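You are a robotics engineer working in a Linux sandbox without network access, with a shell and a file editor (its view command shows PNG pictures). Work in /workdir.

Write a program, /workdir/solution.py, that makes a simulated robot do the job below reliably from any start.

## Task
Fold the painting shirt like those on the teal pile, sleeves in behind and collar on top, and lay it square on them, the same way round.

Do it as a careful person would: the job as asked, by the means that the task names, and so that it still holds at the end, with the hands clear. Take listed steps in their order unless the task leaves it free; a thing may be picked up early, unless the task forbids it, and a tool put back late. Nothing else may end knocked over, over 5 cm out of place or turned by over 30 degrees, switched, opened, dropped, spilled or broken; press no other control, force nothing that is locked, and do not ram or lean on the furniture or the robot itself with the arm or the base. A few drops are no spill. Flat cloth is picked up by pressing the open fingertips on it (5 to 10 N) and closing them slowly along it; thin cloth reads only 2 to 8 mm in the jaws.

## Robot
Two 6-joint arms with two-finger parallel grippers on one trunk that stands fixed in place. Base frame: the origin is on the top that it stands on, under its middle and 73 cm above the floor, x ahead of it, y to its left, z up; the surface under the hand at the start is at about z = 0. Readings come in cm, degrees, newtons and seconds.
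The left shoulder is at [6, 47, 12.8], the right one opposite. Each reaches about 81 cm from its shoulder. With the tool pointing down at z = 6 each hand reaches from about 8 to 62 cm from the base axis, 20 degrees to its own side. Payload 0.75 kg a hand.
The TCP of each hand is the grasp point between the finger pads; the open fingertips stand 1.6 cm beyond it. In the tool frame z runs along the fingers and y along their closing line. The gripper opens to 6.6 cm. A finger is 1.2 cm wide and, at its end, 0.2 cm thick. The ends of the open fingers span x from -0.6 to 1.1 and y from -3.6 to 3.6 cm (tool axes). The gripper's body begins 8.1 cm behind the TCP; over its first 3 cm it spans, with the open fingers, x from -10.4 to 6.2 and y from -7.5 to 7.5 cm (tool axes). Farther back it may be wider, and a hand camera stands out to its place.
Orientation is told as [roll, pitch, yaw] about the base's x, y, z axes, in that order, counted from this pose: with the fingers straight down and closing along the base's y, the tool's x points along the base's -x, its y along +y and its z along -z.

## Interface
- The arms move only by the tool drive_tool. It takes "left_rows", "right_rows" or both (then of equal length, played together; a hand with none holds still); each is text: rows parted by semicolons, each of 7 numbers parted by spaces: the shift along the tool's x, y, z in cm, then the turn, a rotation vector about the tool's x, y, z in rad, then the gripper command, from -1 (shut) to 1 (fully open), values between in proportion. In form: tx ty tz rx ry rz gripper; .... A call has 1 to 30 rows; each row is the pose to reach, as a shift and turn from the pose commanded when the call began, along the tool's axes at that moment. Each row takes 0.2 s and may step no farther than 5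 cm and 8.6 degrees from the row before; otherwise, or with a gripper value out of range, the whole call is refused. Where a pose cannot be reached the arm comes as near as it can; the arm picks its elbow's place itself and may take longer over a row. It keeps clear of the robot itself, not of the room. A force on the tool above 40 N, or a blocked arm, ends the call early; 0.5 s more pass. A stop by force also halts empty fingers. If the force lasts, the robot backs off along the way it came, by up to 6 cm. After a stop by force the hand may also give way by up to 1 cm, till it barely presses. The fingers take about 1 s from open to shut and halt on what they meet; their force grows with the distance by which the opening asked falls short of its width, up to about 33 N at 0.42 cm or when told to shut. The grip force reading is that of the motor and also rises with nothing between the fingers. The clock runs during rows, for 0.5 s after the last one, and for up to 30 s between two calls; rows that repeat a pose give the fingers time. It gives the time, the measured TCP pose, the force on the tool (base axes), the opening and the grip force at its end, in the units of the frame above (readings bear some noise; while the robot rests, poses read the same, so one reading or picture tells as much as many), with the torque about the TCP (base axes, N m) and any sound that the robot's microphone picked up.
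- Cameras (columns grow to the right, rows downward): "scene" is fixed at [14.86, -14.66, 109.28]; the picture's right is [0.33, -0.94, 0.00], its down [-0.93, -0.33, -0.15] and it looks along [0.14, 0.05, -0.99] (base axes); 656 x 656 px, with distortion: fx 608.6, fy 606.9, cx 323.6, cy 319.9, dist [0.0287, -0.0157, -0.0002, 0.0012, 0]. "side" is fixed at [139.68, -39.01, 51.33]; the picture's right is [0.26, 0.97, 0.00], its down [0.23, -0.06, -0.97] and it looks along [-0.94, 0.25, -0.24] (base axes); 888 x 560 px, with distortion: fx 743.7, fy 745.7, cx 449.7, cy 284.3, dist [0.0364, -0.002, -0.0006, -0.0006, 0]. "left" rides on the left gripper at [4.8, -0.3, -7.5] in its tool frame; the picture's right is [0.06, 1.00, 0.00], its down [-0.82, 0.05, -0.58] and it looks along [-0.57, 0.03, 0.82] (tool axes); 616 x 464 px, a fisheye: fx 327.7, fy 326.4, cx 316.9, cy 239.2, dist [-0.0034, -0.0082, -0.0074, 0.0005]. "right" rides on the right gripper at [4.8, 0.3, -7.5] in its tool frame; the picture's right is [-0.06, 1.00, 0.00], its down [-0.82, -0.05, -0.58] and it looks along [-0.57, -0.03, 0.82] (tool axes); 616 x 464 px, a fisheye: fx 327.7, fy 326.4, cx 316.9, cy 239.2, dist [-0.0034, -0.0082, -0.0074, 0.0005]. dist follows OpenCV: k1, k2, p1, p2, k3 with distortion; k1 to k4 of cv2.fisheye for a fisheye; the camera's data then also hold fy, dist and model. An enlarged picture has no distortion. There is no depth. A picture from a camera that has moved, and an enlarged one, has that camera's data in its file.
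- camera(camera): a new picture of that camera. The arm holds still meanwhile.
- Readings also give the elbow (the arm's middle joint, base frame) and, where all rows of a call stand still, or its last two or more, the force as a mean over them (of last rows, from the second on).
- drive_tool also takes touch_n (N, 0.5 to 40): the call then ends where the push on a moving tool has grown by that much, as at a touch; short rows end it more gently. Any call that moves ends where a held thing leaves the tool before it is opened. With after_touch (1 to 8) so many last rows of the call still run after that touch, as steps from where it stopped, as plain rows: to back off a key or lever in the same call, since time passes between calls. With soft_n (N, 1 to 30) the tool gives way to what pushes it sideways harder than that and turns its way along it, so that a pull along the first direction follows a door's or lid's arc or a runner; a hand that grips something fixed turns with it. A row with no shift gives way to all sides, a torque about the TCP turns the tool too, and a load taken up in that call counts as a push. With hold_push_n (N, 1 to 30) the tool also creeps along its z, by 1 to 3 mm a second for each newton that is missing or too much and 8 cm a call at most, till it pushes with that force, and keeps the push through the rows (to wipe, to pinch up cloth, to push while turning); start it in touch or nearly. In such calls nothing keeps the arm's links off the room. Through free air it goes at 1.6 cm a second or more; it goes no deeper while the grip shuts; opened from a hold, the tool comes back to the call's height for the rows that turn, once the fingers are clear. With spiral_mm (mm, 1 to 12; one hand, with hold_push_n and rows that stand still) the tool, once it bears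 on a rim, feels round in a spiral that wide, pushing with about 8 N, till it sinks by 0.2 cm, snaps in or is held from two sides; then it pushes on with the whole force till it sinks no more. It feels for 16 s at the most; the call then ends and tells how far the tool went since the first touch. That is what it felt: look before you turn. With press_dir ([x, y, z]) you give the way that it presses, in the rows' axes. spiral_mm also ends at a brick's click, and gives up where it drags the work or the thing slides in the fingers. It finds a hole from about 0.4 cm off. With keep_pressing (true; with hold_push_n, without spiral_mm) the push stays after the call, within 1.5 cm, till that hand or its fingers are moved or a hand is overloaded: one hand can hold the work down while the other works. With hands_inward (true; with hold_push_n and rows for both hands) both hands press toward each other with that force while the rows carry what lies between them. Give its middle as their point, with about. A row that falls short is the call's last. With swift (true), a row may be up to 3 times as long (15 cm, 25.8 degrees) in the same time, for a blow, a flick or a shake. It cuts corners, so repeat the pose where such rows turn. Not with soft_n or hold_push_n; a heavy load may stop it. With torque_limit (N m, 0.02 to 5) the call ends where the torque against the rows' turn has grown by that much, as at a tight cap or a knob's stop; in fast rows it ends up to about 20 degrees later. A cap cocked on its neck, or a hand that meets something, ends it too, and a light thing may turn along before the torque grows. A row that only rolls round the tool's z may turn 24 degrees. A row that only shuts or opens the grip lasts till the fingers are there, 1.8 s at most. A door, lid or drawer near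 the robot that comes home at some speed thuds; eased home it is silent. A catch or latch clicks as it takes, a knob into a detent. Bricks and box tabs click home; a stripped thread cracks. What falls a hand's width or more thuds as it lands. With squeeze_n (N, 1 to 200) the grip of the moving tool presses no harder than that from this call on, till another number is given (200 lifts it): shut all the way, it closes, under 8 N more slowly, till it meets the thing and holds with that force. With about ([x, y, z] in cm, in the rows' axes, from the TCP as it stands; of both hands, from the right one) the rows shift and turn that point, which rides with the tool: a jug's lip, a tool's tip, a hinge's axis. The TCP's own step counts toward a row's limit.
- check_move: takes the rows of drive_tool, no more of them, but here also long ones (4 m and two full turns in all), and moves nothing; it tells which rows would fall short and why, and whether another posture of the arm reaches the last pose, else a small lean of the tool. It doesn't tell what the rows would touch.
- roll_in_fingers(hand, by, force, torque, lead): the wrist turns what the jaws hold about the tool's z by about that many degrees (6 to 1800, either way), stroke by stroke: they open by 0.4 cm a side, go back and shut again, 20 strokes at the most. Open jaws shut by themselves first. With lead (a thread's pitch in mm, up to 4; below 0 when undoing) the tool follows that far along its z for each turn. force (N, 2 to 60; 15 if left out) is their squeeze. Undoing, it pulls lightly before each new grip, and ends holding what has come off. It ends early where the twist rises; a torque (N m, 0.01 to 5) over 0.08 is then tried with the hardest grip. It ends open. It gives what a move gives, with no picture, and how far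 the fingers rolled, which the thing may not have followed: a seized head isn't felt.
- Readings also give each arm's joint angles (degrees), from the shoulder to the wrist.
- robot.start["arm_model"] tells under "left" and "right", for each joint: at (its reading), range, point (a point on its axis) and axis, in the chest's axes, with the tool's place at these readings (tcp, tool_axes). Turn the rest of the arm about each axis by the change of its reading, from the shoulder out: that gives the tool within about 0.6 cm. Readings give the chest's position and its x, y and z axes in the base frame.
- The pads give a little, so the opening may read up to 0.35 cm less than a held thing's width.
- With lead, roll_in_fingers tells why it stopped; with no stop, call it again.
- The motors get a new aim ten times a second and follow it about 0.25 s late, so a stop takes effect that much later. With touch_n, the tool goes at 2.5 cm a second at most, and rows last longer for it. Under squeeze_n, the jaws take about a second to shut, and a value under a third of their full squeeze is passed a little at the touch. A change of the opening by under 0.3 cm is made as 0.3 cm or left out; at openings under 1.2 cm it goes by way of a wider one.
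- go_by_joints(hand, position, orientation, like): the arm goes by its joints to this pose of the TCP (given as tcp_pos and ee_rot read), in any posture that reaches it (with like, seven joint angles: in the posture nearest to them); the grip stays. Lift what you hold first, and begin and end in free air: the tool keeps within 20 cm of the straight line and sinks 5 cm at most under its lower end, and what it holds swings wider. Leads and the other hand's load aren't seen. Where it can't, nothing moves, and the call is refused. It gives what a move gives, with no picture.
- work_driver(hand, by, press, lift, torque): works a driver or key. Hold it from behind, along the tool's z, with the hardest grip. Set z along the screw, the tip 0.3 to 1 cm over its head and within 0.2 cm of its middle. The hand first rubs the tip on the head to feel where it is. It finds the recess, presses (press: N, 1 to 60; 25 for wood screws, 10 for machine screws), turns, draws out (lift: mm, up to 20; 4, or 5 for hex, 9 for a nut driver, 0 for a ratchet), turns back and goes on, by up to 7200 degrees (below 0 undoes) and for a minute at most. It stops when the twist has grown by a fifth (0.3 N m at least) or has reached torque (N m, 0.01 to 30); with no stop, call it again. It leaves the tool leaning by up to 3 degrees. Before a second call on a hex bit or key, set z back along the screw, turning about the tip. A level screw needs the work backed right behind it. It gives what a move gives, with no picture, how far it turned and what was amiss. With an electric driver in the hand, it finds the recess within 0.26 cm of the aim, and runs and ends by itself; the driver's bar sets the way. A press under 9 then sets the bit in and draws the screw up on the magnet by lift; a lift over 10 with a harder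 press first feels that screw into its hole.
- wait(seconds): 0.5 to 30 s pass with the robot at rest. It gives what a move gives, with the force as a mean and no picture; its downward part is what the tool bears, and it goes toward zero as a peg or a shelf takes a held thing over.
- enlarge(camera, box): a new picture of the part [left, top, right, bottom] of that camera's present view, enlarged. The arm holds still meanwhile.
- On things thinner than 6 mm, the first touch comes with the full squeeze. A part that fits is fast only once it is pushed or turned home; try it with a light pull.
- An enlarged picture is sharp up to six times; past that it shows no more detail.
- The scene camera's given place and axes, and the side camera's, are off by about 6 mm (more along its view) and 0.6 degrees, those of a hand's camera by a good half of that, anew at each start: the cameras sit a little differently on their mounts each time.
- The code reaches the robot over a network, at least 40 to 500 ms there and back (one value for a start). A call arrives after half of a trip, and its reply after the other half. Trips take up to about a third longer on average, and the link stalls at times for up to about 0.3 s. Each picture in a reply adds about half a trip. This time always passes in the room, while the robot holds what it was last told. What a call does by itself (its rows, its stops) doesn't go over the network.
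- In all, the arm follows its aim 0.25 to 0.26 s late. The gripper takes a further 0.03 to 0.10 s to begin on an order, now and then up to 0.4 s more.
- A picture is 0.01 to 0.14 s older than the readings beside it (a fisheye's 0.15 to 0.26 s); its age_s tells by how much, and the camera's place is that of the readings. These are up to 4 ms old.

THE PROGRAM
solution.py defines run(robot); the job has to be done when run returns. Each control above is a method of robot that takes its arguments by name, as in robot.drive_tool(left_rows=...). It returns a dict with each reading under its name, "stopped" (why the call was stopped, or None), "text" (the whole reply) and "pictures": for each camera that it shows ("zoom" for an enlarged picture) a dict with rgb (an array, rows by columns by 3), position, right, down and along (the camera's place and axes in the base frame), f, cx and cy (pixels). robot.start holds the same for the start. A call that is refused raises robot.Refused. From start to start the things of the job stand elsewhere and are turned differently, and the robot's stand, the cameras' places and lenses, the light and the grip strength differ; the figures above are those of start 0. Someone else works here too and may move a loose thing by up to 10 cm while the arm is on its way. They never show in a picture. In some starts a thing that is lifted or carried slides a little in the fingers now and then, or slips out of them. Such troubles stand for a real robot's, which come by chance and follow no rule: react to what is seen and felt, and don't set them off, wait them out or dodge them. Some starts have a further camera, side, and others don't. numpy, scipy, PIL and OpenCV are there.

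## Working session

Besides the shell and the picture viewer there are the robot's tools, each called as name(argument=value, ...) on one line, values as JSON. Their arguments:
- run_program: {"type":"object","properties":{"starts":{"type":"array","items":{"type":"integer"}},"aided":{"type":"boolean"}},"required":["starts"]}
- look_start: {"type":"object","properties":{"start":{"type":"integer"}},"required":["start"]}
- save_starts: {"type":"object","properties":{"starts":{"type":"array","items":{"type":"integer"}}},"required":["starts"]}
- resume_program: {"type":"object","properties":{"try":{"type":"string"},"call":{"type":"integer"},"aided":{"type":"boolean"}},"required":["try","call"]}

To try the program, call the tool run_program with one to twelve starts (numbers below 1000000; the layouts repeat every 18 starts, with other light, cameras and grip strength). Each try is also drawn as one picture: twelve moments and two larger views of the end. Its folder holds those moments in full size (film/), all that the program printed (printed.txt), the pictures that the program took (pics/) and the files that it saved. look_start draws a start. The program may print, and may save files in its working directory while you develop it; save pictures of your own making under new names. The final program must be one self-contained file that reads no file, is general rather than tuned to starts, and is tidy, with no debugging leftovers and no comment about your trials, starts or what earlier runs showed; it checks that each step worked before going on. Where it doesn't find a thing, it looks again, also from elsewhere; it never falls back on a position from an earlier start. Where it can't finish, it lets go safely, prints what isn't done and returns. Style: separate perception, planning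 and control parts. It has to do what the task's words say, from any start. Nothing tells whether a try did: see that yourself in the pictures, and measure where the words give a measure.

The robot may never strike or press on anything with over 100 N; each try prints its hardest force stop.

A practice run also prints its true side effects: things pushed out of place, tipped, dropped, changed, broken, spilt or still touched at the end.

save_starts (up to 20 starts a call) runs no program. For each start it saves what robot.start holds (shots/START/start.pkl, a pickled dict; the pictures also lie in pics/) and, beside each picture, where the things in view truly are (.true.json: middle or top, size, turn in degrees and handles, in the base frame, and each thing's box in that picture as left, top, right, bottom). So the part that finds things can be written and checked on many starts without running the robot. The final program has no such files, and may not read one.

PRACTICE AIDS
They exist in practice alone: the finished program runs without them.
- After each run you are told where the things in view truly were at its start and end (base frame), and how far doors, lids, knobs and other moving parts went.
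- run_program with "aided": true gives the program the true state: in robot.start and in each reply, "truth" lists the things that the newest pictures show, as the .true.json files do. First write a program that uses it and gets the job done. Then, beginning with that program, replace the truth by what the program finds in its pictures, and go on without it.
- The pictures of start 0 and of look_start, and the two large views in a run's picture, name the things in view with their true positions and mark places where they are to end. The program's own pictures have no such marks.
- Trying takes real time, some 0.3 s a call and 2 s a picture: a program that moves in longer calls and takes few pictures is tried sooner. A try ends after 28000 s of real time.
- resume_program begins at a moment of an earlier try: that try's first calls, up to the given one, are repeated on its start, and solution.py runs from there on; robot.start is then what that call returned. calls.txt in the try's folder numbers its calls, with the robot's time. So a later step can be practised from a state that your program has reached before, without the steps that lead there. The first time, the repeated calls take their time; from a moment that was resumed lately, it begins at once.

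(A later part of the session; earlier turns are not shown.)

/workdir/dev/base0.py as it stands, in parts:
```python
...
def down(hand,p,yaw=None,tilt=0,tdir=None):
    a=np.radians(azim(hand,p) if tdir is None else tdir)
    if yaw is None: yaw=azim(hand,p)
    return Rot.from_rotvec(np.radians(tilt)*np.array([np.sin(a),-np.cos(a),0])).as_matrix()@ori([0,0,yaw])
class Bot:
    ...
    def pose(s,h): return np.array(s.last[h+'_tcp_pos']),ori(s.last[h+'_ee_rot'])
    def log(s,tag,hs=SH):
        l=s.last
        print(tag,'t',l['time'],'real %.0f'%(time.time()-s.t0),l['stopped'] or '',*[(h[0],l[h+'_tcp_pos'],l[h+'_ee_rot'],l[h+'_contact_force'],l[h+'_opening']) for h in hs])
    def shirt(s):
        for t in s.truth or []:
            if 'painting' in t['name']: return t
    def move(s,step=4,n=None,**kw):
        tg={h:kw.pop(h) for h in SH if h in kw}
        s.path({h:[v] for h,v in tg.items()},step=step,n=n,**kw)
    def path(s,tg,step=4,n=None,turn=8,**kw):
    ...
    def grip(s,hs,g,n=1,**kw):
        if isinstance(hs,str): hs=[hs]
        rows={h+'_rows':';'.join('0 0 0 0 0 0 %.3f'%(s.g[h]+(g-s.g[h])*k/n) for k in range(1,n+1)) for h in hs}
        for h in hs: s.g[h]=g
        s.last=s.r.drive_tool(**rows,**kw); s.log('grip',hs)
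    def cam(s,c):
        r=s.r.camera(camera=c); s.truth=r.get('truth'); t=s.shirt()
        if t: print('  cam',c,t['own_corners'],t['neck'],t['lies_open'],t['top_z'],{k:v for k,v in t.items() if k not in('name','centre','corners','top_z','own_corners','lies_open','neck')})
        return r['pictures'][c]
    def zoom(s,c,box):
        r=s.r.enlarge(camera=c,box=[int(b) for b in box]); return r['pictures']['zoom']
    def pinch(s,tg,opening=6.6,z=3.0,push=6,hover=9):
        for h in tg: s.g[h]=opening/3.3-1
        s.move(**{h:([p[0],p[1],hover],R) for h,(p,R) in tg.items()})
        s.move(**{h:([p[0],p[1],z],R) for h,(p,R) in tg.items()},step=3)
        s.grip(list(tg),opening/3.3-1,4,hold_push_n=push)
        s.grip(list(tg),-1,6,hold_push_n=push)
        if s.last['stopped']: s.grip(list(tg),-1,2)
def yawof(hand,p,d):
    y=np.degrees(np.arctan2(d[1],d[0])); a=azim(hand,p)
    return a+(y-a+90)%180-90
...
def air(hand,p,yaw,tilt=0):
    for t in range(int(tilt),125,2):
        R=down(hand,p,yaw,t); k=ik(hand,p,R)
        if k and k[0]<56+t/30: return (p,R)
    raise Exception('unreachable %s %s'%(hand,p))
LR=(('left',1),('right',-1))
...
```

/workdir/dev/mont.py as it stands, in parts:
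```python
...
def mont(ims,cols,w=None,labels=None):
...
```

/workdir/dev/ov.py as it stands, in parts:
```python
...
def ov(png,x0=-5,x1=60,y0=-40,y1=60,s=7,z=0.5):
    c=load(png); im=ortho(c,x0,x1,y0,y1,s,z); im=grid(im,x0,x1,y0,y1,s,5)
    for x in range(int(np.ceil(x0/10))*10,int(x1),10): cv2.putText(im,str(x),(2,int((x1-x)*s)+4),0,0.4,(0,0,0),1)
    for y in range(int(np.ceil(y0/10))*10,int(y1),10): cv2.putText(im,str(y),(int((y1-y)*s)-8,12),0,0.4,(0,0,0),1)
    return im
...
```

resume_program(try="004_start0", call=17, aided=true)

```text
start 0: the program ran to its end; ended at 112 s after 196 calls; force stops 0; side effects: none; picture: runs/009_start0/film.png
truly, at the start (base frame, cm): teal painting shirt middle [31.2, 23.9, 3.2], its own corners (two of the hem, then the upper outer ends) [[23.6, 21.7, 0.1], [30.5, 24.1, 0.1], [38.2, 15.3, 0.1], [24.2, 30.2, 0.1]], the middle of its top edge [39.9, 23.5, 0.5], 20% lying open; folded teal shirt middle [34.0, 47.7, 3.1], turned 104.0 degrees; folded teal shirt middle [33.0, 46.5, 1.0], turned 101.0 degrees
truly, at the end (base frame, cm): teal painting shirt middle [26.4, -3.0, 0.7], its own corners (two of the hem, then the upper outer ends) [[48.7, 7.3, 0.2], [40.1, -22.6, 0.7], [17.9, -24.6, 0.7], [19.4, 22.7, 1.8]], the middle of its top edge [27.7, -2.0, 0.6], 67% lying open; folded teal shirt middle [34.0, 47.7, 3.1], turned 104.0 degrees; folded teal shirt middle [33.0, 46.5, 1.0], turned 101.0 degrees
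start t 39.8 real 0  ('l', [37.91, 19.97, 48.34], [0.1, -45.5, -89.6], [-4.9, 1.2, -6.3], 0.32) ('r', [37.36, -20.92, 49.74], [-2.0, -46.6, 91.3], [1.5, 1.7, 2.2], 0.52)
move t 46.4 real 47  ('l', [19.38, 21.67, 2.87], [-0.1, 0.6, -90.0], [2.7, -5.1, -0.6], 0.32) ('r', [19.39, -21.43, 2.88], [-0.1, 0.4, 89.9], [1.5, 4.2, 0.1], 0.5)
grip t 48.0 real 57  ('l', [19.23, 21.68, 2.78], [0.0, 0.7, -90.5], [1.2, -3.8, 0.6], 4.92) ('r', [19.31, -21.48, 2.8], [-0.1, 0.4, 90.0], [0.5, 2.2, -0.2], 4.92)
move t 52.0 real 70  ('l', [31.64, 45.13, 24.79], [-1.0, 0.0, -0.2], [-5.2, 0.1, -4.3], 4.92) ('r', [31.38, -45.11, 24.82], [0.6, 0.0, 0.6], [-5.9, -0.2, -4.9], 4.92)
y 12 tilt 0 0 xmin for yaw -180,-90,0 [15.0, 15.0, 15.0] real 76
y 12 tilt 25 -90 xmin for yaw -180,-90,0 [12.0, 12.0, 12.0] real 80
y 12 tilt 25 180 xmin for yaw -180,-90,0 [6.0, 6.0, 6.0] real 84
y 12 tilt 30 -135 xmin for yaw -180,-90,0 [6.0, 6.0, 6.0] real 88
y 6 tilt 0 0 xmin for yaw -180,-90,0 [16.5, 15.0, 15.0] real 93
y 6 tilt 25 -90 xmin for yaw -180,-90,0 [13.5, 13.5, 13.5] real 97
y 6 tilt 25 180 xmin for yaw -180,-90,0 [7.5, 7.5, 7.5] real 103
y 6 tilt 30 -135 xmin for yaw -180,-90,0 [7.5, 7.5, 7.5] real 107
y 0 tilt 0 0 xmin for yaw -180,-90,0 [16.5, 16.5, 16.5] real 112
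y 0 tilt 25 -90 xmin for yaw -180,-90,0 [15.0, 15.0, 15.0] real 117
y 0 tilt 25 180 xmin for yaw -180,-90,0 [9.0, 9.0, 9.0] real 122
y 0 tilt 30 -135 xmin for yaw -180,-90,0 [9.0, 9.0, 9.0] real 127
y -8 tilt 0 0 xmin for yaw -180,-90,0 [19.5, 19.5, 19.5] real 133
y -8 tilt 25 -90 xmin for yaw -180,-90,0 [16.5, 16.5, 16.5] real 139
y -8 tilt 25 180 xmin for yaw -180,-90,0 [10.5, 10.5, 10.5] real 143
y -8 tilt 30 -135 xmin for yaw -180,-90,0 [10.5, 10.5, 10.5] real 147
```

```bash
cd /workdir; python3 dev/ov.py 1; sed -n '17,24p' runs/009*/calls.txt
```

```text
17 39.8 s camera
18 46.4 s drive_tool
19 48.0 s drive_tool
20 52.0 s drive_tool
21 52.3 s enlarge
22 52.8 s check_move
23 53.1 s check_move
24 53.4 s check_move
```

View /workdir/dev/m1.png

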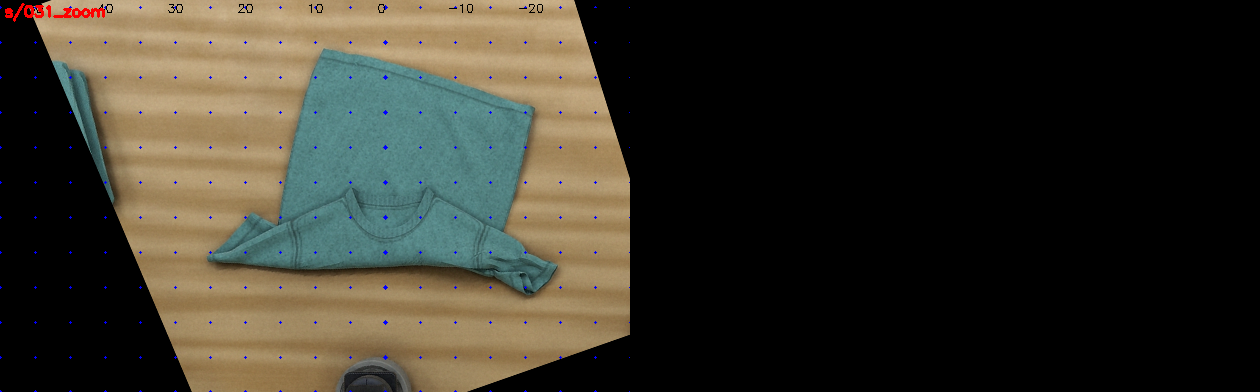

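```bash
cd /workdir && cat dev/base0.py > solution.py; cat >> solution.py <<'E'
def run(robot):
    b=Bot(robot); b.log('start')
    Y={'left':8.5,'right':-13}
    tg={h:([24.3,Y[h]],down(h,[24,Y[h]],0,0)) for h in Y}
    b.pinch(tg,opening=3.2,hover=12,push=5)
    b.cam('side')
    P=[(23,5,0),(19,7.5,8),(14,7,18),(10,4.5,25),(8.5,2.8,25)]
    b.path({h:[([x,Y[h]+s*0.5,z],down(h,[x,Y[h]],0,t,180)) for x,z,t in P] for h,s in LR},step=2)
    b.cam('side')
    b.grip(['left','right'],0.)
    b.path({h:[([12,Y[h],14],None),air(h,[32,s*45,25],0)] for h,s in LR})
    b.cam('side');b.zoom('scene',[70,100,460,490])
E
```

```text
(no output)
```

resume_program(try="009_start0", call=21, aided=true)

```text
start 0: the program ran to its end; ended at 73 s after 11 calls; force stops 0; side effects: none; picture: runs/010_start0/film.png
truly, at the start (base frame, cm): teal painting shirt middle [31.2, 23.9, 3.2], its own corners (two of the hem, then the upper outer ends) [[23.6, 21.7, 0.1], [30.5, 24.1, 0.1], [38.2, 15.3, 0.1], [24.2, 30.2, 0.1]], the middle of its top edge [39.9, 23.5, 0.5], 20% lying open; folded teal shirt middle [34.0, 47.7, 3.1], turned 104.0 degrees; folded teal shirt middle [33.0, 46.5, 1.0], turned 101.0 degrees
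truly, at the end (base frame, cm): teal painting shirt middle [13.8, 1.1, 0.7], its own corners (two of the hem, then the upper outer ends) [[28.5, 20.6, 0.2], [35.8, -9.8, 0.8], [14.1, -20.4, 1.3], [5.0, 22.7, 1.7]], the middle of its top edge [10.5, -0.5, 1.5], 69% lying open; folded teal shirt middle [34.0, 47.7, 3.1], turned 104.0 degrees; folded teal shirt middle [33.0, 46.5, 1.0], turned 101.0 degrees
start t 52.3 real 0  ('l', [31.66, 45.2, 24.81], [-1.0, 0.0, 0.0], [-5.0, -0.1, -5.0], 4.92) ('r', [31.44, -45.16, 24.85], [0.6, 0.1, 0.4], [-6.0, 0.4, -6.1], 4.92)
move t 55.3 real 2  ('l', [24.7, 9.13, 11.83], [0.7, 0.0, 0.3], [-3.1, 6.4, -1.2], 3.2) ('r', [24.78, -13.53, 11.9], [-0.6, 0.2, -0.4], [-4.8, -7.2, -1.9], 3.22)
move t 56.8 real 4  ('l', [24.51, 7.95, 3.38], [-0.1, -0.3, 0.0], [0.7, -1.3, 3.2], 3.2) ('r', [24.62, -12.37, 3.56], [0.6, -0.7, 0.1], [0.4, 1.3, 3.5], 3.22)
grip t 58.4 real 10  ('l', [24.5, 7.93, 2.29], [-0.3, -0.4, -0.1], [2.0, -1.9, 5.9], 3.2) ('r', [24.66, -12.3, 2.52], [0.5, -0.7, 0.1], [0.5, 1.7, 3.3], 3.22)
grip t 62.8 real 33  ('l', [24.48, 7.74, 2.24], [-0.9, -0.5, 0.0], [0.1, -2.7, 7.7], 0.48) ('r', [24.62, -12.17, 1.74], [1.1, -1.0, 0.0], [2.5, 2.0, 10.9], 0.1)
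  cam side [[48.6, 7.6, 0.2], [39.7, -22.3, 0.8], [18.3, -24.1, 0.8], [22.9, 21.9, 2.0]] [26.7, -1.3, 1.6] 0.65 3.5 {}
move t 66.7 real 52  ('l', [8.59, 8.87, 3.11], [0.2, 24.9, 0.4], [1.0, -5.0, 3.8], 0.48) ('r', [8.69, -13.39, 2.87], [-0.1, 25.2, -0.7], [1.6, 5.6, 2.6], 0.1)
  cam side [[28.4, 20.5, 0.2], [35.8, -9.8, 0.9], [14.6, -19.8, 1.3], [7.5, 21.7, 1.6]] [9.1, -0.6, 1.9] 0.66 4.2 {}
grip t 68.5 real 63  ('l', [8.47, 9.2, 2.76], [0.3, 25.0, 0.1], [-0.8, 2.1, 1.8], 3.28) ('r', [8.53, -13.74, 2.61], [-0.6, 25.2, -0.6], [0.5, -1.5, 2.0], 3.3)
move t 72.2 real 72  ('l', [31.73, 44.72, 24.62], [0.1, 1.1, -0.1], [-5.0, 0.6, -3.1], 3.28) ('r', [31.77, -44.62, 24.62], [0.2, 1.2, 0.3], [-5.5, 0.5, -4.1], 3.3)
  cam side [[28.5, 20.6, 0.2], [35.8, -9.8, 0.8], [14.1, -20.4, 1.3], [5.0, 22.7, 1.7]] [10.5, -0.5, 1.5] 0.69 3.8 {}
```

```bash
cd /workdir; python3 dev/ov.py 4
```

```text
(no output)
```

View /workdir/dev/m1.png

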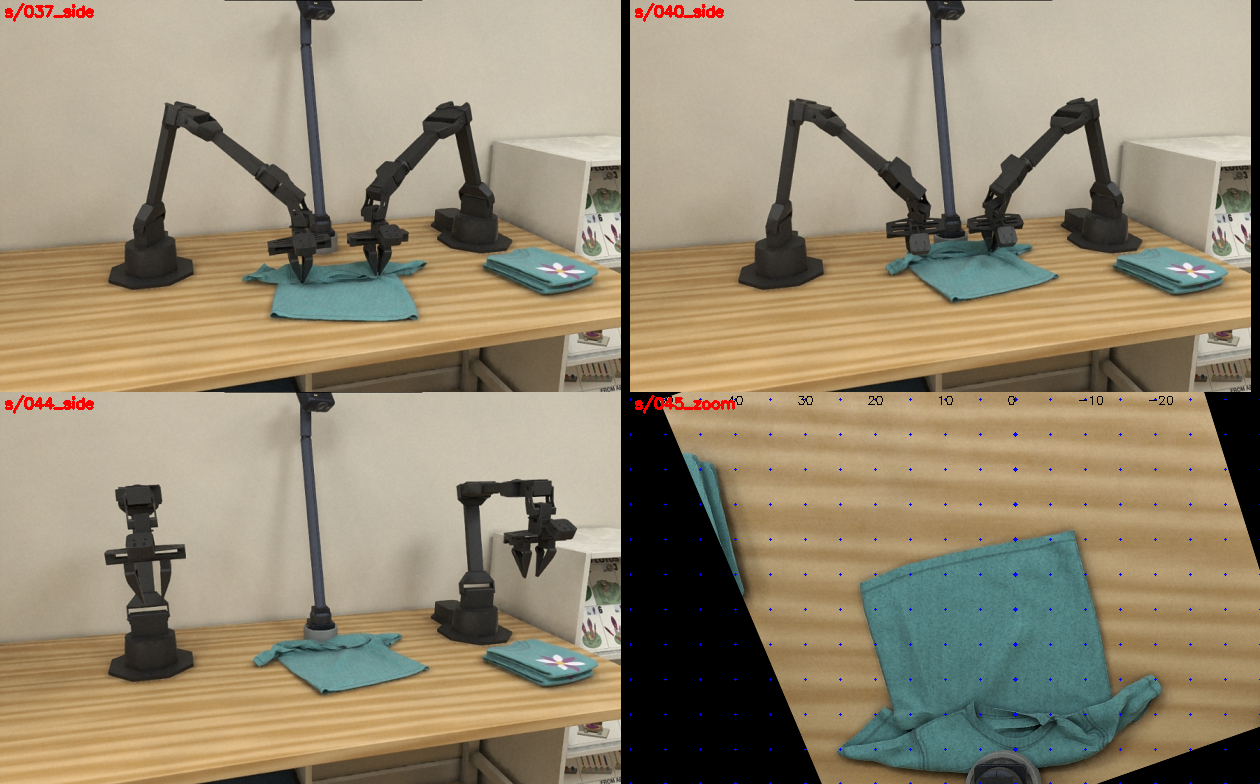

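```bash
cd /workdir && cat dev/base0.py > solution.py; cat >> solution.py <<'E'
def run(robot):
    b=Bot(robot); b.log('start')
    tg={}
    for h,q,e in (('left',np.array([36.9,17.5]),[-0.56,0.83]),('right',np.array([32.8,-11.8]),[0.62,0.79])):
        tg[h]=(q,down(h,q,yawof(h,q,e),0))
    b.pinch(tg,opening=5,hover=12)
    P=[(36,20),(40,38),(44,46)]
    b.path({h:[air(h,[x,s*15.8,z],-90*s) for x,z in P] for h,s in LR},step=3)
    b.cam('side')
    P=[(49,41),(47,34),(39,27),(30,18)]
    Q=[(21,9,25),(15,4,40)]
    b.path({h:[air(h,[x,s*15.6,z],-90*s) for x,z in P]+[([x,s*15.6,z],Rot.from_rotvec([-s*0.3,0,0]).as_matrix()@down(h,[x,0],-90*s,t,0)) for x,z,t in Q] for h,s in LR},step=3)
    b.cam('side')
    b.grip(['left','right'],-0.2)
    b.path({h:[([11,s*18,4],None),([11,s*22,12],None),air(h,[32,s*45,25],0)] for h,s in LR})
    b.cam('side');b.zoom('scene',[70,100,460,490])
E
```

```text
(no output)
```

resume_program(try="004_start0", call=9, aided=true)

```text
start 0: the program crashed; ended at 37 s after 7 calls; force stops 0; side effects: smock is still touched; picture: runs/011_start0/film.png
truly, at the start (base frame, cm): teal painting shirt middle [31.2, 23.9, 3.2], its own corners (two of the hem, then the upper outer ends) [[23.6, 21.7, 0.1], [30.5, 24.1, 0.1], [38.2, 15.3, 0.1], [24.2, 30.2, 0.1]], the middle of its top edge [39.9, 23.5, 0.5], 20% lying open; folded teal shirt middle [34.0, 47.7, 3.1], turned 104.0 degrees; folded teal shirt middle [33.0, 46.5, 1.0], turned 101.0 degrees
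truly, at the end (base frame, cm): teal painting shirt middle [30.6, 1.0, 2.1], its own corners (two of the hem, then the upper outer ends) [[48.7, 12.9, 0.2], [45.9, -11.2, 0.1], [22.5, -20.3, 1.0], [29.3, 18.0, 2.5]], the middle of its top edge [25.1, 0.7, 10.5], 66% lying open; folded teal shirt middle [33.0, 46.5, 1.0], turned 101.0 degrees; folded teal shirt middle [34.0, 47.7, 3.1], turned 104.0 degrees
.03, 13.09], [1.0, -0.6, -55.5], [-5.8, 5.6, -0.7], 5.0) ('r', [32.76, -12.24, 12.07], [-0.7, 0.1, 51.1], [-6.5, -7.5, -2.7], 5.0)
move t 22.9 real 6  ('l', [37.37, 17.09, 3.55], [0.6, -0.7, -56.2], [1.9, -0.4, 3.0], 5.0) ('r', [33.12, -11.45, 3.46], [-0.2, -0.2, 52.3], [0.8, 1.1, 3.4], 5.0)
grip t 24.5 real 14  ('l', [37.39, 17.06, 2.23], [0.6, -0.6, -56.2], [0.1, -0.3, 3.6], 5.0) ('r', [33.1, -11.47, 2.14], [-0.2, -0.2, 52.4], [1.0, 1.0, 2.3], 5.0)
grip t 27.1 real 30  ('l', [37.26, 16.92, 1.93], [0.1, -0.9, -56.6], [-3.3, 1.9, 10.7], 0.28) ('r', [33.13, -11.14, 1.58], [0.1, -1.1, 52.6], [0.0, 0.0, 13.9], 0.2)
move t 31.3 real 52  ('l', [44.64, 14.92, 43.37], [39.6, -27.6, -100.3], [3.7, -4.1, 2.5], 0.28) ('r', [44.84, -14.85, 42.94], [-38.5, -27.1, 99.7], [-0.1, 1.3, -4.5], 0.2)
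  cam side [[43.8, 13.6, 4.6], [44.3, -11.8, 4.5], [46.9, -21.1, 35.1], [50.5, 20.0, 34.7]] [47.5, 0.5, 44.1] 0.15 46.9 {}
move t 36.6 real 79  ('l', [21.71, 15.29, 9.2], [27.9, -17.5, -90.0], [1.8, -7.8, -1.0], 0.28) ('r', [21.84, -15.17, 9.28], [-28.2, -18.0, 90.6], [2.1, 7.6, -0.8], 0.2)
SHORT ["left hand out of reach, approached as far as the arm can: row 20 (row 20: the arm would meet the robot's body; short by 2.3 cm and 4.0 degrees)", "right hand out of reach, approached as far as the arm can: row 20 (row 20: the arm would meet the robot's body; short by 2.2 cm and 4.0 degrees)", "left joints allow a turn about the tool's z of: [190.0, -150.0]", "right joints allow a turn about the tool's z of: [150.0, -190.0]"]
Traceback (most recent call last):
  File "solution.py", line 99, in run
    b.path({h:[air(h,[x,s*15.6,z],-90*s) for x,z in P]+[([x,s*15.6,z],Rot.from_rotvec([-s*0.3,0,0]).as_matrix()@down(h,[x,0],-90*s,t,0)) for x,z,t in Q] for h,s in LR},step=3)
    ~~~~~~^^^^^^^^^^^^^^^^^^^^^^^^^^^^^^^^^^^^^^^^^^^^^^^^^^^^^^^^^^^^^^^^^^^^^^^^^^^^^^^^^^^^^^^^^^^^^^^^^^^^^^^^^^^^^^^^^^^^^^^^^^^^^^^^^^^^^^^^^^^^^^^^^^^^^^^^^^^^^^^^^^^^^
  File "solution.py", line 51, in path
    print('SHORT',[l for l in s.last['text'].split('\n') if not l.startswith(('left_','right_','chest','time'))]); raise Exception('short')
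                                                                                                                   ^^^^^^^^^^^^^^^^^^^^^^^^
Exception: short
```

```bash
cd /workdir; python3 dev/ov.py 4
```

```text
(no output)
```

View /workdir/dev/m1.png

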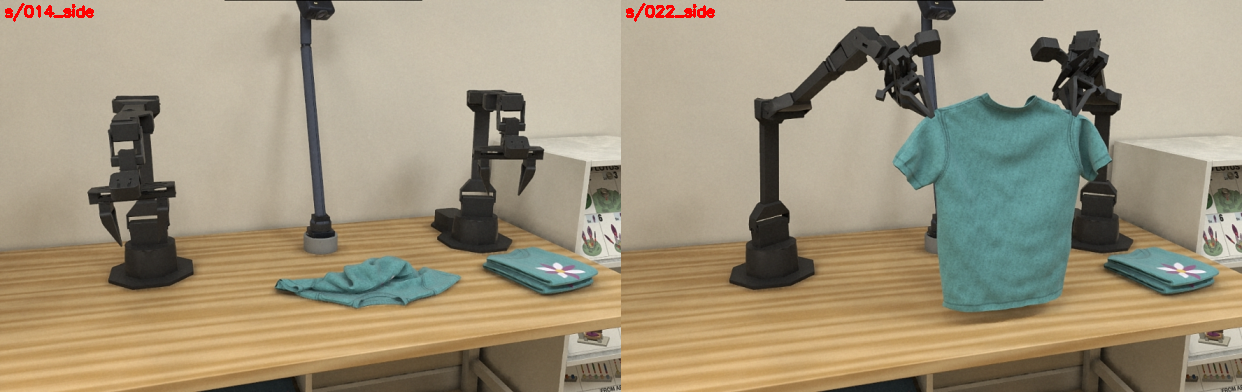

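```bash
cd /workdir && tail -3 runs/011*/calls.txt; cat dev/base0.py > solution.py; cat >> solution.py <<'E'
def run(robot):
    b=Bot(robot); b.log('start')
    P=[(49,41),(47,34),(39,27),(30,18),(22,9),(15.5,3)]
    b.path({h:[air(h,[x,s*15.9,z],-90*s) for x,z in P] for h,s in LR},step=3)
    b.cam('side')
    b.grip(['left','right'],-0.2)
    b.path({h:[([10,s*18,2.8],down(h,[0,0],-90*s,20,180)),([11,s*20,12],None),air(h,[32,s*45,25],0)] for h,s in LR},step=2)
    b.cam('side');b.zoom('scene',[70,100,460,490])
E
```

```text
14 31.3 s drive_tool
15 31.6 s camera
16 36.6 s drive_tool
```

resume_program(try="011_start0", call=15, aided=true)

```text
start 0: the program ran to its end; ended at 47 s after 6 calls; force stops 0; side effects: none; picture: runs/012_start0/film.png
truly, at the start (base frame, cm): teal painting shirt middle [31.2, 23.9, 3.2], its own corners (two of the hem, then the upper outer ends) [[23.6, 21.7, 0.1], [30.5, 24.1, 0.1], [38.2, 15.3, 0.1], [24.2, 30.2, 0.1]], the middle of its top edge [39.9, 23.5, 0.5], 20% lying open; folded teal shirt middle [34.0, 47.7, 3.1], turned 104.0 degrees; folded teal shirt middle [33.0, 46.5, 1.0], turned 101.0 degrees
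truly, at the end (base frame, cm): teal painting shirt middle [28.9, 1.5, 0.6], its own corners (two of the hem, then the upper outer ends) [[48.4, 12.0, 0.2], [46.3, -11.3, 0.1], [20.6, -20.7, 0.6], [19.3, 25.1, 0.8]], the middle of its top edge [19.8, 1.5, 0.6], 84% lying open; folded teal shirt middle [34.0, 47.7, 3.1], turned 104.0 degrees; folded teal shirt middle [33.0, 46.5, 1.0], turned 101.0 degrees
start t 31.6 real 0  ('l', [44.67, 14.97, 43.44], [39.8, -27.6, -100.3], [2.9, -2.9, -0.6], 0.28) ('r', [44.86, -14.83, 43.05], [-38.8, -27.2, 99.8], [0.0, 1.1, -5.3], 0.2)
move t 37.0 real 30  ('l', [16.68, 15.19, 4.32], [2.3, -1.9, -89.7], [0.5, -2.6, 2.9], 0.28) ('r', [16.83, -15.14, 4.45], [-2.6, -2.3, 90.0], [-0.4, 2.6, 2.8], 0.2)
  cam side [[48.4, 12.0, 0.2], [46.3, -11.3, 0.1], [22.0, -20.6, 1.1], [25.4, 17.7, 3.7]] [19.5, 1.0, 4.8] 0.78 6.5 {}
grip t 39.0 real 39  ('l', [16.57, 15.34, 4.06], [2.2, -1.6, -89.8], [0.1, -1.0, 3.7], 2.68) ('r', [16.7, -15.33, 4.21], [-2.6, -2.1, 90.1], [-0.3, 1.2, 3.5], 2.6)
move t 45.4 real 58  ('l', [31.8, 44.96, 24.62], [-0.3, 0.4, -0.3], [-5.5, -0.2, -4.5], 2.68) ('r', [31.67, -44.92, 24.66], [0.2, 0.3, 0.3], [-6.1, -0.4, -5.0], 2.6)
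  cam side [[48.4, 12.0, 0.2], [46.3, -11.3, 0.1], [20.6, -20.7, 0.6], [19.3, 25.1, 0.8]] [19.8, 1.5, 0.6] 0.84 4.3 {}
```

```bash
cd /workdir; python3 dev/ov.py 4
```

```text
(no output)
```

View /workdir/dev/m1.png

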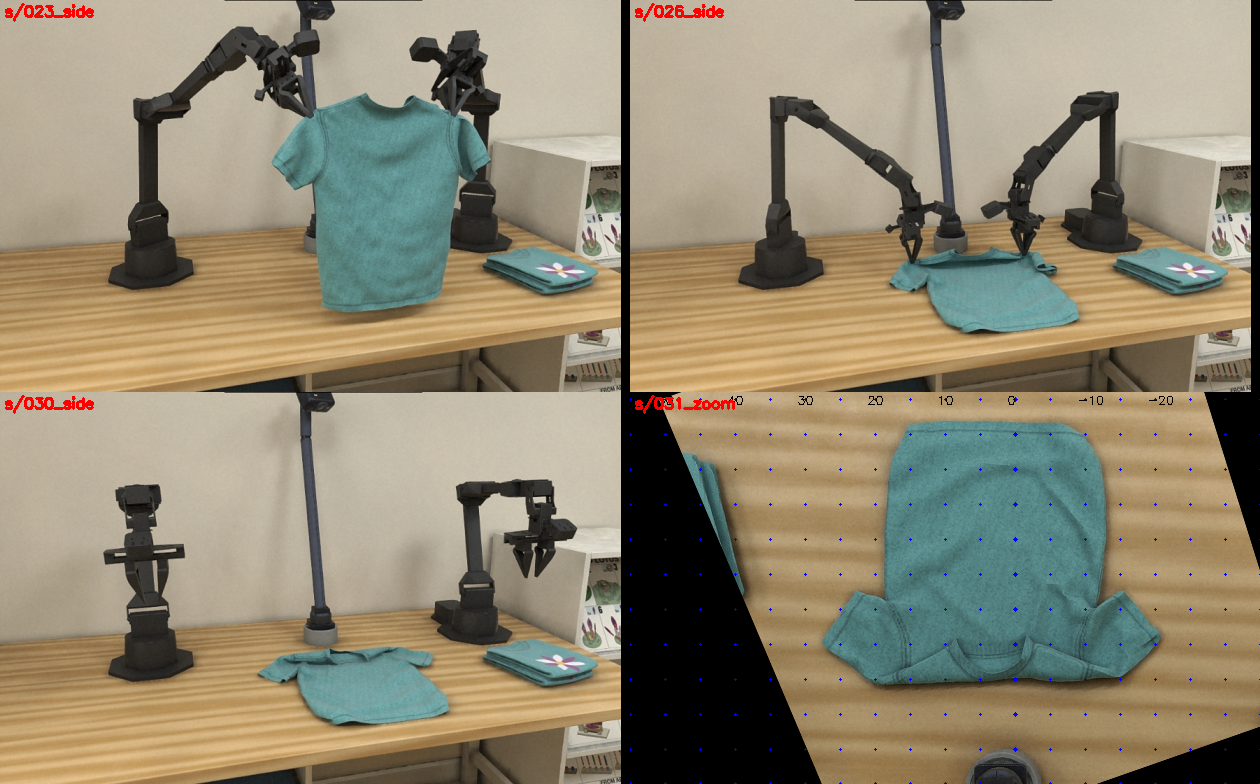

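```bash
cd /workdir && cat dev/base0.py > solution.py; cat >> solution.py <<'E'
def run(robot):
    b=Bot(robot); print('wall',time.time()); t=b.shirt()
    if b.pose('right')[0][1]>-20: b.move(right=air('right',[32,-45,25],0))
    c=np.array(t['centre'][:2]); q=np.array(t['own_corners'][2][:2]); d=(c-q)/np.linalg.norm(c-q); q=q+1.0*d
    b.pinch({'left':(q,down('left',q,yawof('left',q,d)))},opening=5,hover=14)
    b.path({'left':[([*q,7],None),air('left',[28,q[1]-12,8],-80),air('left',[28,-20,6],-80),air('left',[28,-22,3],-80)]})
    b.grip('left',0.5)
    b.path({'left':[air('left',[28,-18,15],-80),air('left',[35,40,30],-10)]})
    b.cam('scene'); print('wall',time.time())
E
```

```text
(no output)
```

run_program(starts=[1,2,5,7,10,14], aided=true)

```text
start 1: the program ran to its end; ended at 23 s after 8 calls; force stops 0; side effects: none; picture: runs/013_start1/film.png
truly, at the start (base frame, cm): teal painting shirt middle [30.0, 26.1, 3.2], its own corners (two of the hem, then the upper outer ends) [[22.1, 25.6, 0.1], [29.3, 26.5, 0.1], [35.0, 16.3, 0.1], [24.4, 33.8, 0.1]], the middle of its top edge [38.4, 23.9, 0.5], 20% lying open; folded teal shirt middle [30.8, 48.1, 3.1], turned 82.0 degrees; folded teal shirt middle [29.8, 48.5, 1.0], turned 79.0 degrees
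truly, at the end (base frame, cm): teal painting shirt middle [28.0, -1.5, 1.4], its own corners (two of the hem, then the upper outer ends) [[21.1, 12.4, 0.4], [25.2, 0.7, 0.1], [25.9, -24.1, 1.9], [32.8, 20.6, 0.3]], the middle of its top edge [38.6, -4.6, 0.2], 43% lying open; folded teal shirt middle [30.8, 48.1, 3.1], turned 82.0 degrees; folded teal shirt middle [29.8, 48.5, 1.0], turned 79.0 degrees
wall 1798236923.9385579
move t 2.5 real 2  ('l', [34.56, 17.39, 13.93], [0.2, 0.9, -62.5], [-5.3, 6.4, -0.7], 5.01)
move t 3.9 real 4  ('l', [35.03, 16.66, 3.38], [0.6, -1.0, -63.4], [0.9, -0.4, 3.4], 5.01)
grip t 5.2 real 12  ('l', [35.07, 16.6, 2.06], [0.6, -1.1, -63.4], [0.7, -0.7, 3.5], 5.01)
grip t 13.8 real 60  ('l', [35.42, 16.73, 1.86], [0.9, -1.5, -63.5], [3.0, -0.2, 8.9], 0.69)
move t 17.4 real 87  ('l', [27.55, -22.18, 2.47], [8.2, -48.2, -83.3], [-1.2, 7.7, 3.8], 0.42)
grip t 18.8 real 95  ('l', [28.03, -22.13, 2.35], [8.0, -48.5, -82.8], [0.8, 5.8, 4.8], 4.86)
move t 23.3 real 104  ('l', [35.35, 40.51, 29.03], [-0.9, 0.6, -10.8], [-3.6, 0.6, -5.7], 4.92)
  cam scene [[21.1, 12.4, 0.4], [25.2, 0.7, 0.1], [25.9, -24.1, 1.9], [32.8, 20.6, 0.3]] [38.6, -4.6, 0.2] 0.43 6.2 {}
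wall 1798237029.6289907

start 2: the program ran to its end; ended at 23 s after 8 calls; force stops 0; side effects: none; picture: runs/013_start2/film.png
truly, at the start (base frame, cm): teal painting shirt middle [16.0, 6.2, 3.2], its own corners (two of the hem, then the upper outer ends) [[8.3, 4.5, 0.1], [15.3, 6.4, 0.1], [22.5, -2.8, 0.1], [9.4, 12.9, 0.1]], the middle of its top edge [24.7, 5.3, 0.5], 20% lying open; folded teal shirt middle [31.0, 43.1, 3.1], turned 78.0 degrees; folded teal shirt middle [30.0, 43.3, 1.0], turned 75.0 degrees
truly, at the end (base frame, cm): teal painting shirt middle [20.9, -3.1, 1.6], its own corners (two of the hem, then the upper outer ends) [[8.2, 3.8, 0.2], [16.9, 1.4, 0.1], [28.2, -23.4, 0.1], [11.8, 12.8, 0.1]], the middle of its top edge [31.5, 0.1, 0.2], 40% lying open; folded teal shirt middle [31.0, 43.1, 3.1], turned 78.0 degrees; folded teal shirt middle [30.0, 43.3, 1.0], turned 75.0 degrees
wall 1798236930.1848497
move t 3.4 real 3  ('l', [22.1, -1.66, 13.44], [0.8, 0.4, -53.9], [-3.4, 11.1, -2.8], 5.0)
move t 4.9 real 5  ('l', [22.04, -2.35, 3.61], [0.3, -0.4, -54.2], [0.5, -1.8, 3.1], 5.0)
grip t 6.3 real 14  ('l', [21.99, -2.35, 2.33], [0.2, -0.4, -54.2], [0.3, -1.9, 3.5], 5.0)
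grip t 13.9 real 61  ('l', [22.05, -2.54, 1.71], [-0.1, -1.0, -54.6], [0.1, -0.3, 8.6], 0.83)
move t 16.8 real 82  ('l', [28.17, -21.42, 2.67], [8.5, -48.2, -83.3], [-3.7, 13.3, 6.0], 0.43)
grip t 18.2 real 91  ('l', [28.13, -21.58, 2.4], [8.2, -48.6, -83.0], [-0.2, 3.8, 3.3], 4.96)
move t 22.8 real 99  ('l', [34.82, 39.76, 29.36], [-0.7, 0.1, -10.5], [-4.9, 0.5, -5.8], 4.97)
  cam scene [[8.2, 3.8, 0.2], [16.9, 1.4, 0.1], [28.2, -23.4, 0.1], [11.8, 12.8, 0.1]] [31.5, 0.1, 0.2] 0.4 6.4 {}
wall 1798237031.2033439

start 5: the program ran to its end; ended at 21 s after 8 calls; force stops 0; side effects: none; picture: runs/013_start5/film.png
truly, at the start (base frame, cm): teal painting shirt middle [32.0, 9.0, 3.2], its own corners (two of the hem, then the upper outer ends) [[24.1, 8.9, 0.1], [31.4, 9.4, 0.1], [36.6, -1.0, 0.1], [26.8, 16.9, 0.1]], the middle of its top edge [40.3, 6.4, 0.5], 20% lying open; folded teal shirt middle [28.5, 34.7, 3.1], turned 80.0 degrees; folded teal shirt middle [27.5, 35.0, 1.0], turned 77.0 degrees
truly, at the end (base frame, cm): teal painting shirt middle [29.5, -3.0, 1.9], its own corners (two of the hem, then the upper outer ends) [[23.3, 7.8, 0.2], [29.3, -1.4, 0.1], [26.6, -23.9, 1.0], [30.7, 15.4, 0.1]], the middle of its top edge [39.2, -6.9, 0.2], 37% lying open; folded teal shirt middle [28.5, 34.7, 3.1], turned 80.0 degrees; folded teal shirt middle [27.5, 35.0, 1.0], turned 77.0 degrees
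wall 1798236922.692008
move t 2.9 real 2  ('l', [36.39, 0.28, 13.71], [0.6, 0.6, -64.7], [-8.9, 13.0, -3.3], 5.02)
move t 4.5 real 6  ('l', [36.28, -0.37, 2.57], [0.0, 0.5, -65.7], [5.6, -8.4, 1.1], 5.02)
grip t 6.1 real 13  ('l', [36.38, -0.57, 2.22], [0.1, -0.2, -66.0], [7.0, -10.3, 10.8], 4.98)
grip t 11.5 real 47  ('l', [36.33, -0.73, 2.11], [0.2, -1.0, -66.0], [6.1, -9.7, 13.5], 0.46)
move t 14.3 real 66  ('l', [28.29, -21.64, 3.0], [9.1, -48.7, -83.9], [-5.1, 14.6, 6.9], 0.46)
grip t 15.9 real 76  ('l', [28.64, -21.88, 3.26], [8.8, -50.1, -83.0], [3.2, -2.9, 8.4], 4.86)
move t 20.8 real 90  ('l', [35.56, 39.19, 29.75], [0.2, 0.7, -11.2], [-4.8, 1.1, -5.2], 4.94)
  cam scene [[23.3, 7.8, 0.2], [29.3, -1.4, 0.1], [26.6, -23.9, 1.0], [30.7, 15.4, 0.1]] [39.2, -6.9, 0.2] 0.37 7.1 {}
wall 1798237014.0690672

start 7: the program ran to its end; ended at 26 s after 9 calls; force stops 0; side effects: none; picture: runs/013_start7/film.png
truly, at the start (base frame, cm): teal painting shirt middle [34.7, 10.2, 3.2], its own corners (two of the hem, then the upper outer ends) [[27.2, 13.0, 0.1], [34.2, 10.8, 0.1], [35.2, -0.8, 0.1], [32.8, 19.5, 0.1]], the middle of its top edge [41.4, 4.7, 0.5], 20% lying open; folded teal shirt middle [32.5, 35.8, 3.1], turned 82.0 degrees; folded teal shirt middle [31.5, 36.2, 1.0], turned 79.0 degrees
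truly, at the end (base frame, cm): teal painting shirt middle [31.1, -1.6, 1.7], its own corners (two of the hem, then the upper outer ends) [[26.3, 11.6, 0.2], [30.5, 0.6, 0.1], [27.8, -23.6, 1.5], [35.6, 17.7, 0.1]], the middle of its top edge [40.4, -6.7, 0.2], 38% lying open; folded teal shirt middle [32.5, 35.8, 3.1], turned 82.0 degrees; folded teal shirt middle [31.5, 36.2, 1.0], turned 79.0 degrees
wall 1798236926.9578164
move t 2.9 real 2  ('r', [32.25, -45.08, 24.64], [0.9, 0.5, 0.0], [7.6, 0.8, 3.0], 6.6)
move t 5.7 real 4  ('l', [35.34, 0.46, 13.93], [0.2, 0.7, -86.8], [-9.0, 15.3, -4.1], 4.99)
move t 7.1 real 7  ('l', [35.33, -0.13, 3.43], [0.2, -0.4, -87.5], [0.8, -2.6, 3.8], 4.99)
grip t 8.6 real 16  ('l', [35.34, -0.19, 2.11], [0.2, -0.4, -87.6], [-0.1, -1.2, 3.3], 4.99)
grip t 16.3 real 62  ('l', [35.52, -0.13, 1.74], [0.7, -0.7, -87.7], [0.0, 2.0, 8.9], 0.77)
move t 19.2 real 82  ('l', [27.79, -21.67, 2.24], [8.3, -48.5, -83.7], [-4.8, 15.1, 4.9], 0.43)
grip t 20.6 real 90  ('l', [27.72, -21.7, 1.93], [8.3, -48.3, -83.6], [-3.0, 11.9, 1.5], 4.94)
move t 25.2 real 100  ('l', [34.97, 39.88, 28.85], [-1.1, 0.3, -10.4], [-4.0, 0.9, -5.7], 4.94)
  cam scene [[26.3, 11.6, 0.2], [30.5, 0.6, 0.1], [27.8, -23.6, 1.5], [35.6, 17.7, 0.1]] [40.4, -6.7, 0.2] 0.38 6.6 {}
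wall 1798237028.1741889

start 10: the program ran to its end; ended at 19 s after 8 calls; force stops 0; side effects: none; picture: runs/013_start10/film.png
truly, at the start (base frame, cm): teal painting shirt middle [19.6, 10.9, 3.2], its own corners (two of the hem, then the upper outer ends) [[12.2, 13.8, 0.1], [19.1, 11.5, 0.1], [19.9, -0.1, 0.1], [17.8, 20.2, 0.1]], the middle of its top edge [26.2, 5.4, 0.5], 21% lying open; folded teal shirt middle [32.5, 46.0, 3.1], turned 92.0 degrees; folded teal shirt middle [31.5, 45.6, 1.0], turned 89.0 degrees
truly, at the end (base frame, cm): teal painting shirt middle [23.5, -1.6, 1.6], its own corners (two of the hem, then the upper outer ends) [[12.5, 9.9, 0.2], [19.4, 2.0, 0.1], [27.7, -23.4, 0.1], [20.8, 18.2, 0.1]], the middle of its top edge [34.5, -2.7, 0.2], 40% lying open; folded teal shirt middle [32.5, 46.0, 3.1], turned 92.0 degrees; folded teal shirt middle [31.5, 45.6, 1.0], turned 89.0 degrees
wall 1798236930.008037
move t 3.5 real 4  ('l', [20.01, 1.17, 13.52], [0.6, 0.7, -88.1], [-3.2, 12.2, -3.1], 5.0)
move t 5.0 real 7  ('l', [20.01, 0.47, 3.44], [0.3, -0.1, -88.8], [1.4, -2.7, 3.1], 5.0)
grip t 6.4 real 16  ('l', [20.0, 0.51, 2.19], [0.3, -0.2, -88.9], [1.1, -2.5, 2.8], 5.0)
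grip t 9.5 real 40  ('l', [20.1, 0.26, 1.53], [0.5, -1.1, -88.7], [1.5, -4.2, 13.6], 0.43)
move t 12.2 real 60  ('l', [28.04, -21.43, 2.45], [8.8, -48.2, -83.9], [-4.7, 15.7, 6.5], 0.42)
grip t 13.8 real 71  ('l', [28.2, -21.58, 2.27], [8.5, -48.9, -83.3], [-0.6, 5.9, 5.4], 4.96)
move t 18.4 real 81  ('l', [35.18, 39.43, 29.47], [0.0, 0.7, -10.7], [-6.6, 1.2, -6.7], 4.97)
  cam scene [[12.5, 9.9, 0.2], [19.4, 2.0, 0.1], [27.7, -23.4, 0.1], [20.8, 18.2, 0.1]] [34.5, -2.7, 0.2] 0.4 5.9 {}
wall 1798237012.7716305

start 14: the program ran to its end; ended at 20 s after 8 calls; force stops 0; side effects: none; picture: runs/013_start14/film.png
truly, at the start (base frame, cm): teal painting shirt middle [30.6, 12.6, 3.2], its own corners (two of the hem, then the upper outer ends) [[22.9, 14.4, 0.1], [30.1, 13.1, 0.1], [32.7, 1.8, 0.1], [27.5, 21.5, 0.1]], the middle of its top edge [38.1, 8.1, 0.5], 21% lying open; folded teal shirt middle [34.8, 39.1, 3.1], turned 104.0 degrees; folded teal shirt middle [33.8, 37.8, 1.0], turned 101.0 degrees
truly, at the end (base frame, cm): teal painting shirt middle [28.8, -1.4, 1.6], its own corners (two of the hem, then the upper outer ends) [[22.4, 11.7, 0.2], [26.9, 3.1, 0.2], [26.0, -23.8, 1.9], [31.4, 19.7, 0.1]], the middle of its top edge [39.2, -4.4, 0.2], 41% lying open; folded teal shirt middle [34.8, 39.1, 3.1], turned 104.0 degrees; folded teal shirt middle [33.8, 37.8, 1.0], turned 101.0 degrees
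wall 1798236927.270538
move t 2.9 real 2  ('l', [32.71, 3.06, 13.6], [0.3, 0.9, -78.7], [-7.5, 11.7, -4.7], 5.0)
move t 4.5 real 4  ('l', [32.59, 2.33, 3.57], [0.5, -0.4, -79.1], [1.8, -3.1, 2.7], 5.0)
grip t 6.2 real 13  ('l', [32.58, 2.34, 2.27], [0.5, -0.4, -79.2], [1.4, -3.5, 4.1], 5.0)
grip t 10.2 real 38  ('l', [32.85, 2.38, 2.02], [0.8, -0.9, -79.5], [-2.7, 5.6, 5.3], 0.48)
move t 13.2 real 62  ('l', [27.97, -21.59, 2.58], [8.0, -48.2, -82.9], [-4.2, 15.3, 5.1], 0.48)
grip t 14.8 real 77  ('l', [28.86, -21.51, 2.39], [8.4, -48.7, -82.6], [1.1, 7.8, 4.5], 4.9)
move t 19.7 real 89  ('l', [34.62, 39.51, 28.89], [-1.0, 0.8, -11.2], [-3.3, 1.3, -6.1], 4.95)
  cam scene [[22.4, 11.7, 0.2], [26.9, 3.1, 0.2], [26.0, -23.8, 1.9], [31.4, 19.7, 0.1]] [39.2, -4.4, 0.2] 0.41 6.3 {}
wall 1798237018.1795225
```

```bash
cd /workdir; grep -h wall runs/01[3-8]*/printed.txt | tr '\n' ' '; python3 - <<'E'
import sys,glob; sys.path.insert(0,'dev')
from ov import *
fs=[sorted(glob.glob(r+'/pics/*scene.png'))[-1] for r in sorted(glob.glob('runs/*'))[-6:]]
cv2.imwrite('dev/m1.png',mont([ov(f,0,56,-35,45,7) for f in fs],3,None,[f[5:17] for f in fs]))
E
```

```text
wall 1798236923.9385579 wall 1798237029.6289907 wall 1798236930.008037 wall 1798237012.7716305 wall 1798236927.270538 wall 1798237018.1795225 wall 1798236930.1848497 wall 1798237031.2033439 wall 1798236922.692008 wall 1798237014.0690672 wall 1798236926.9578164 wall 1798237028.1741889 
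```

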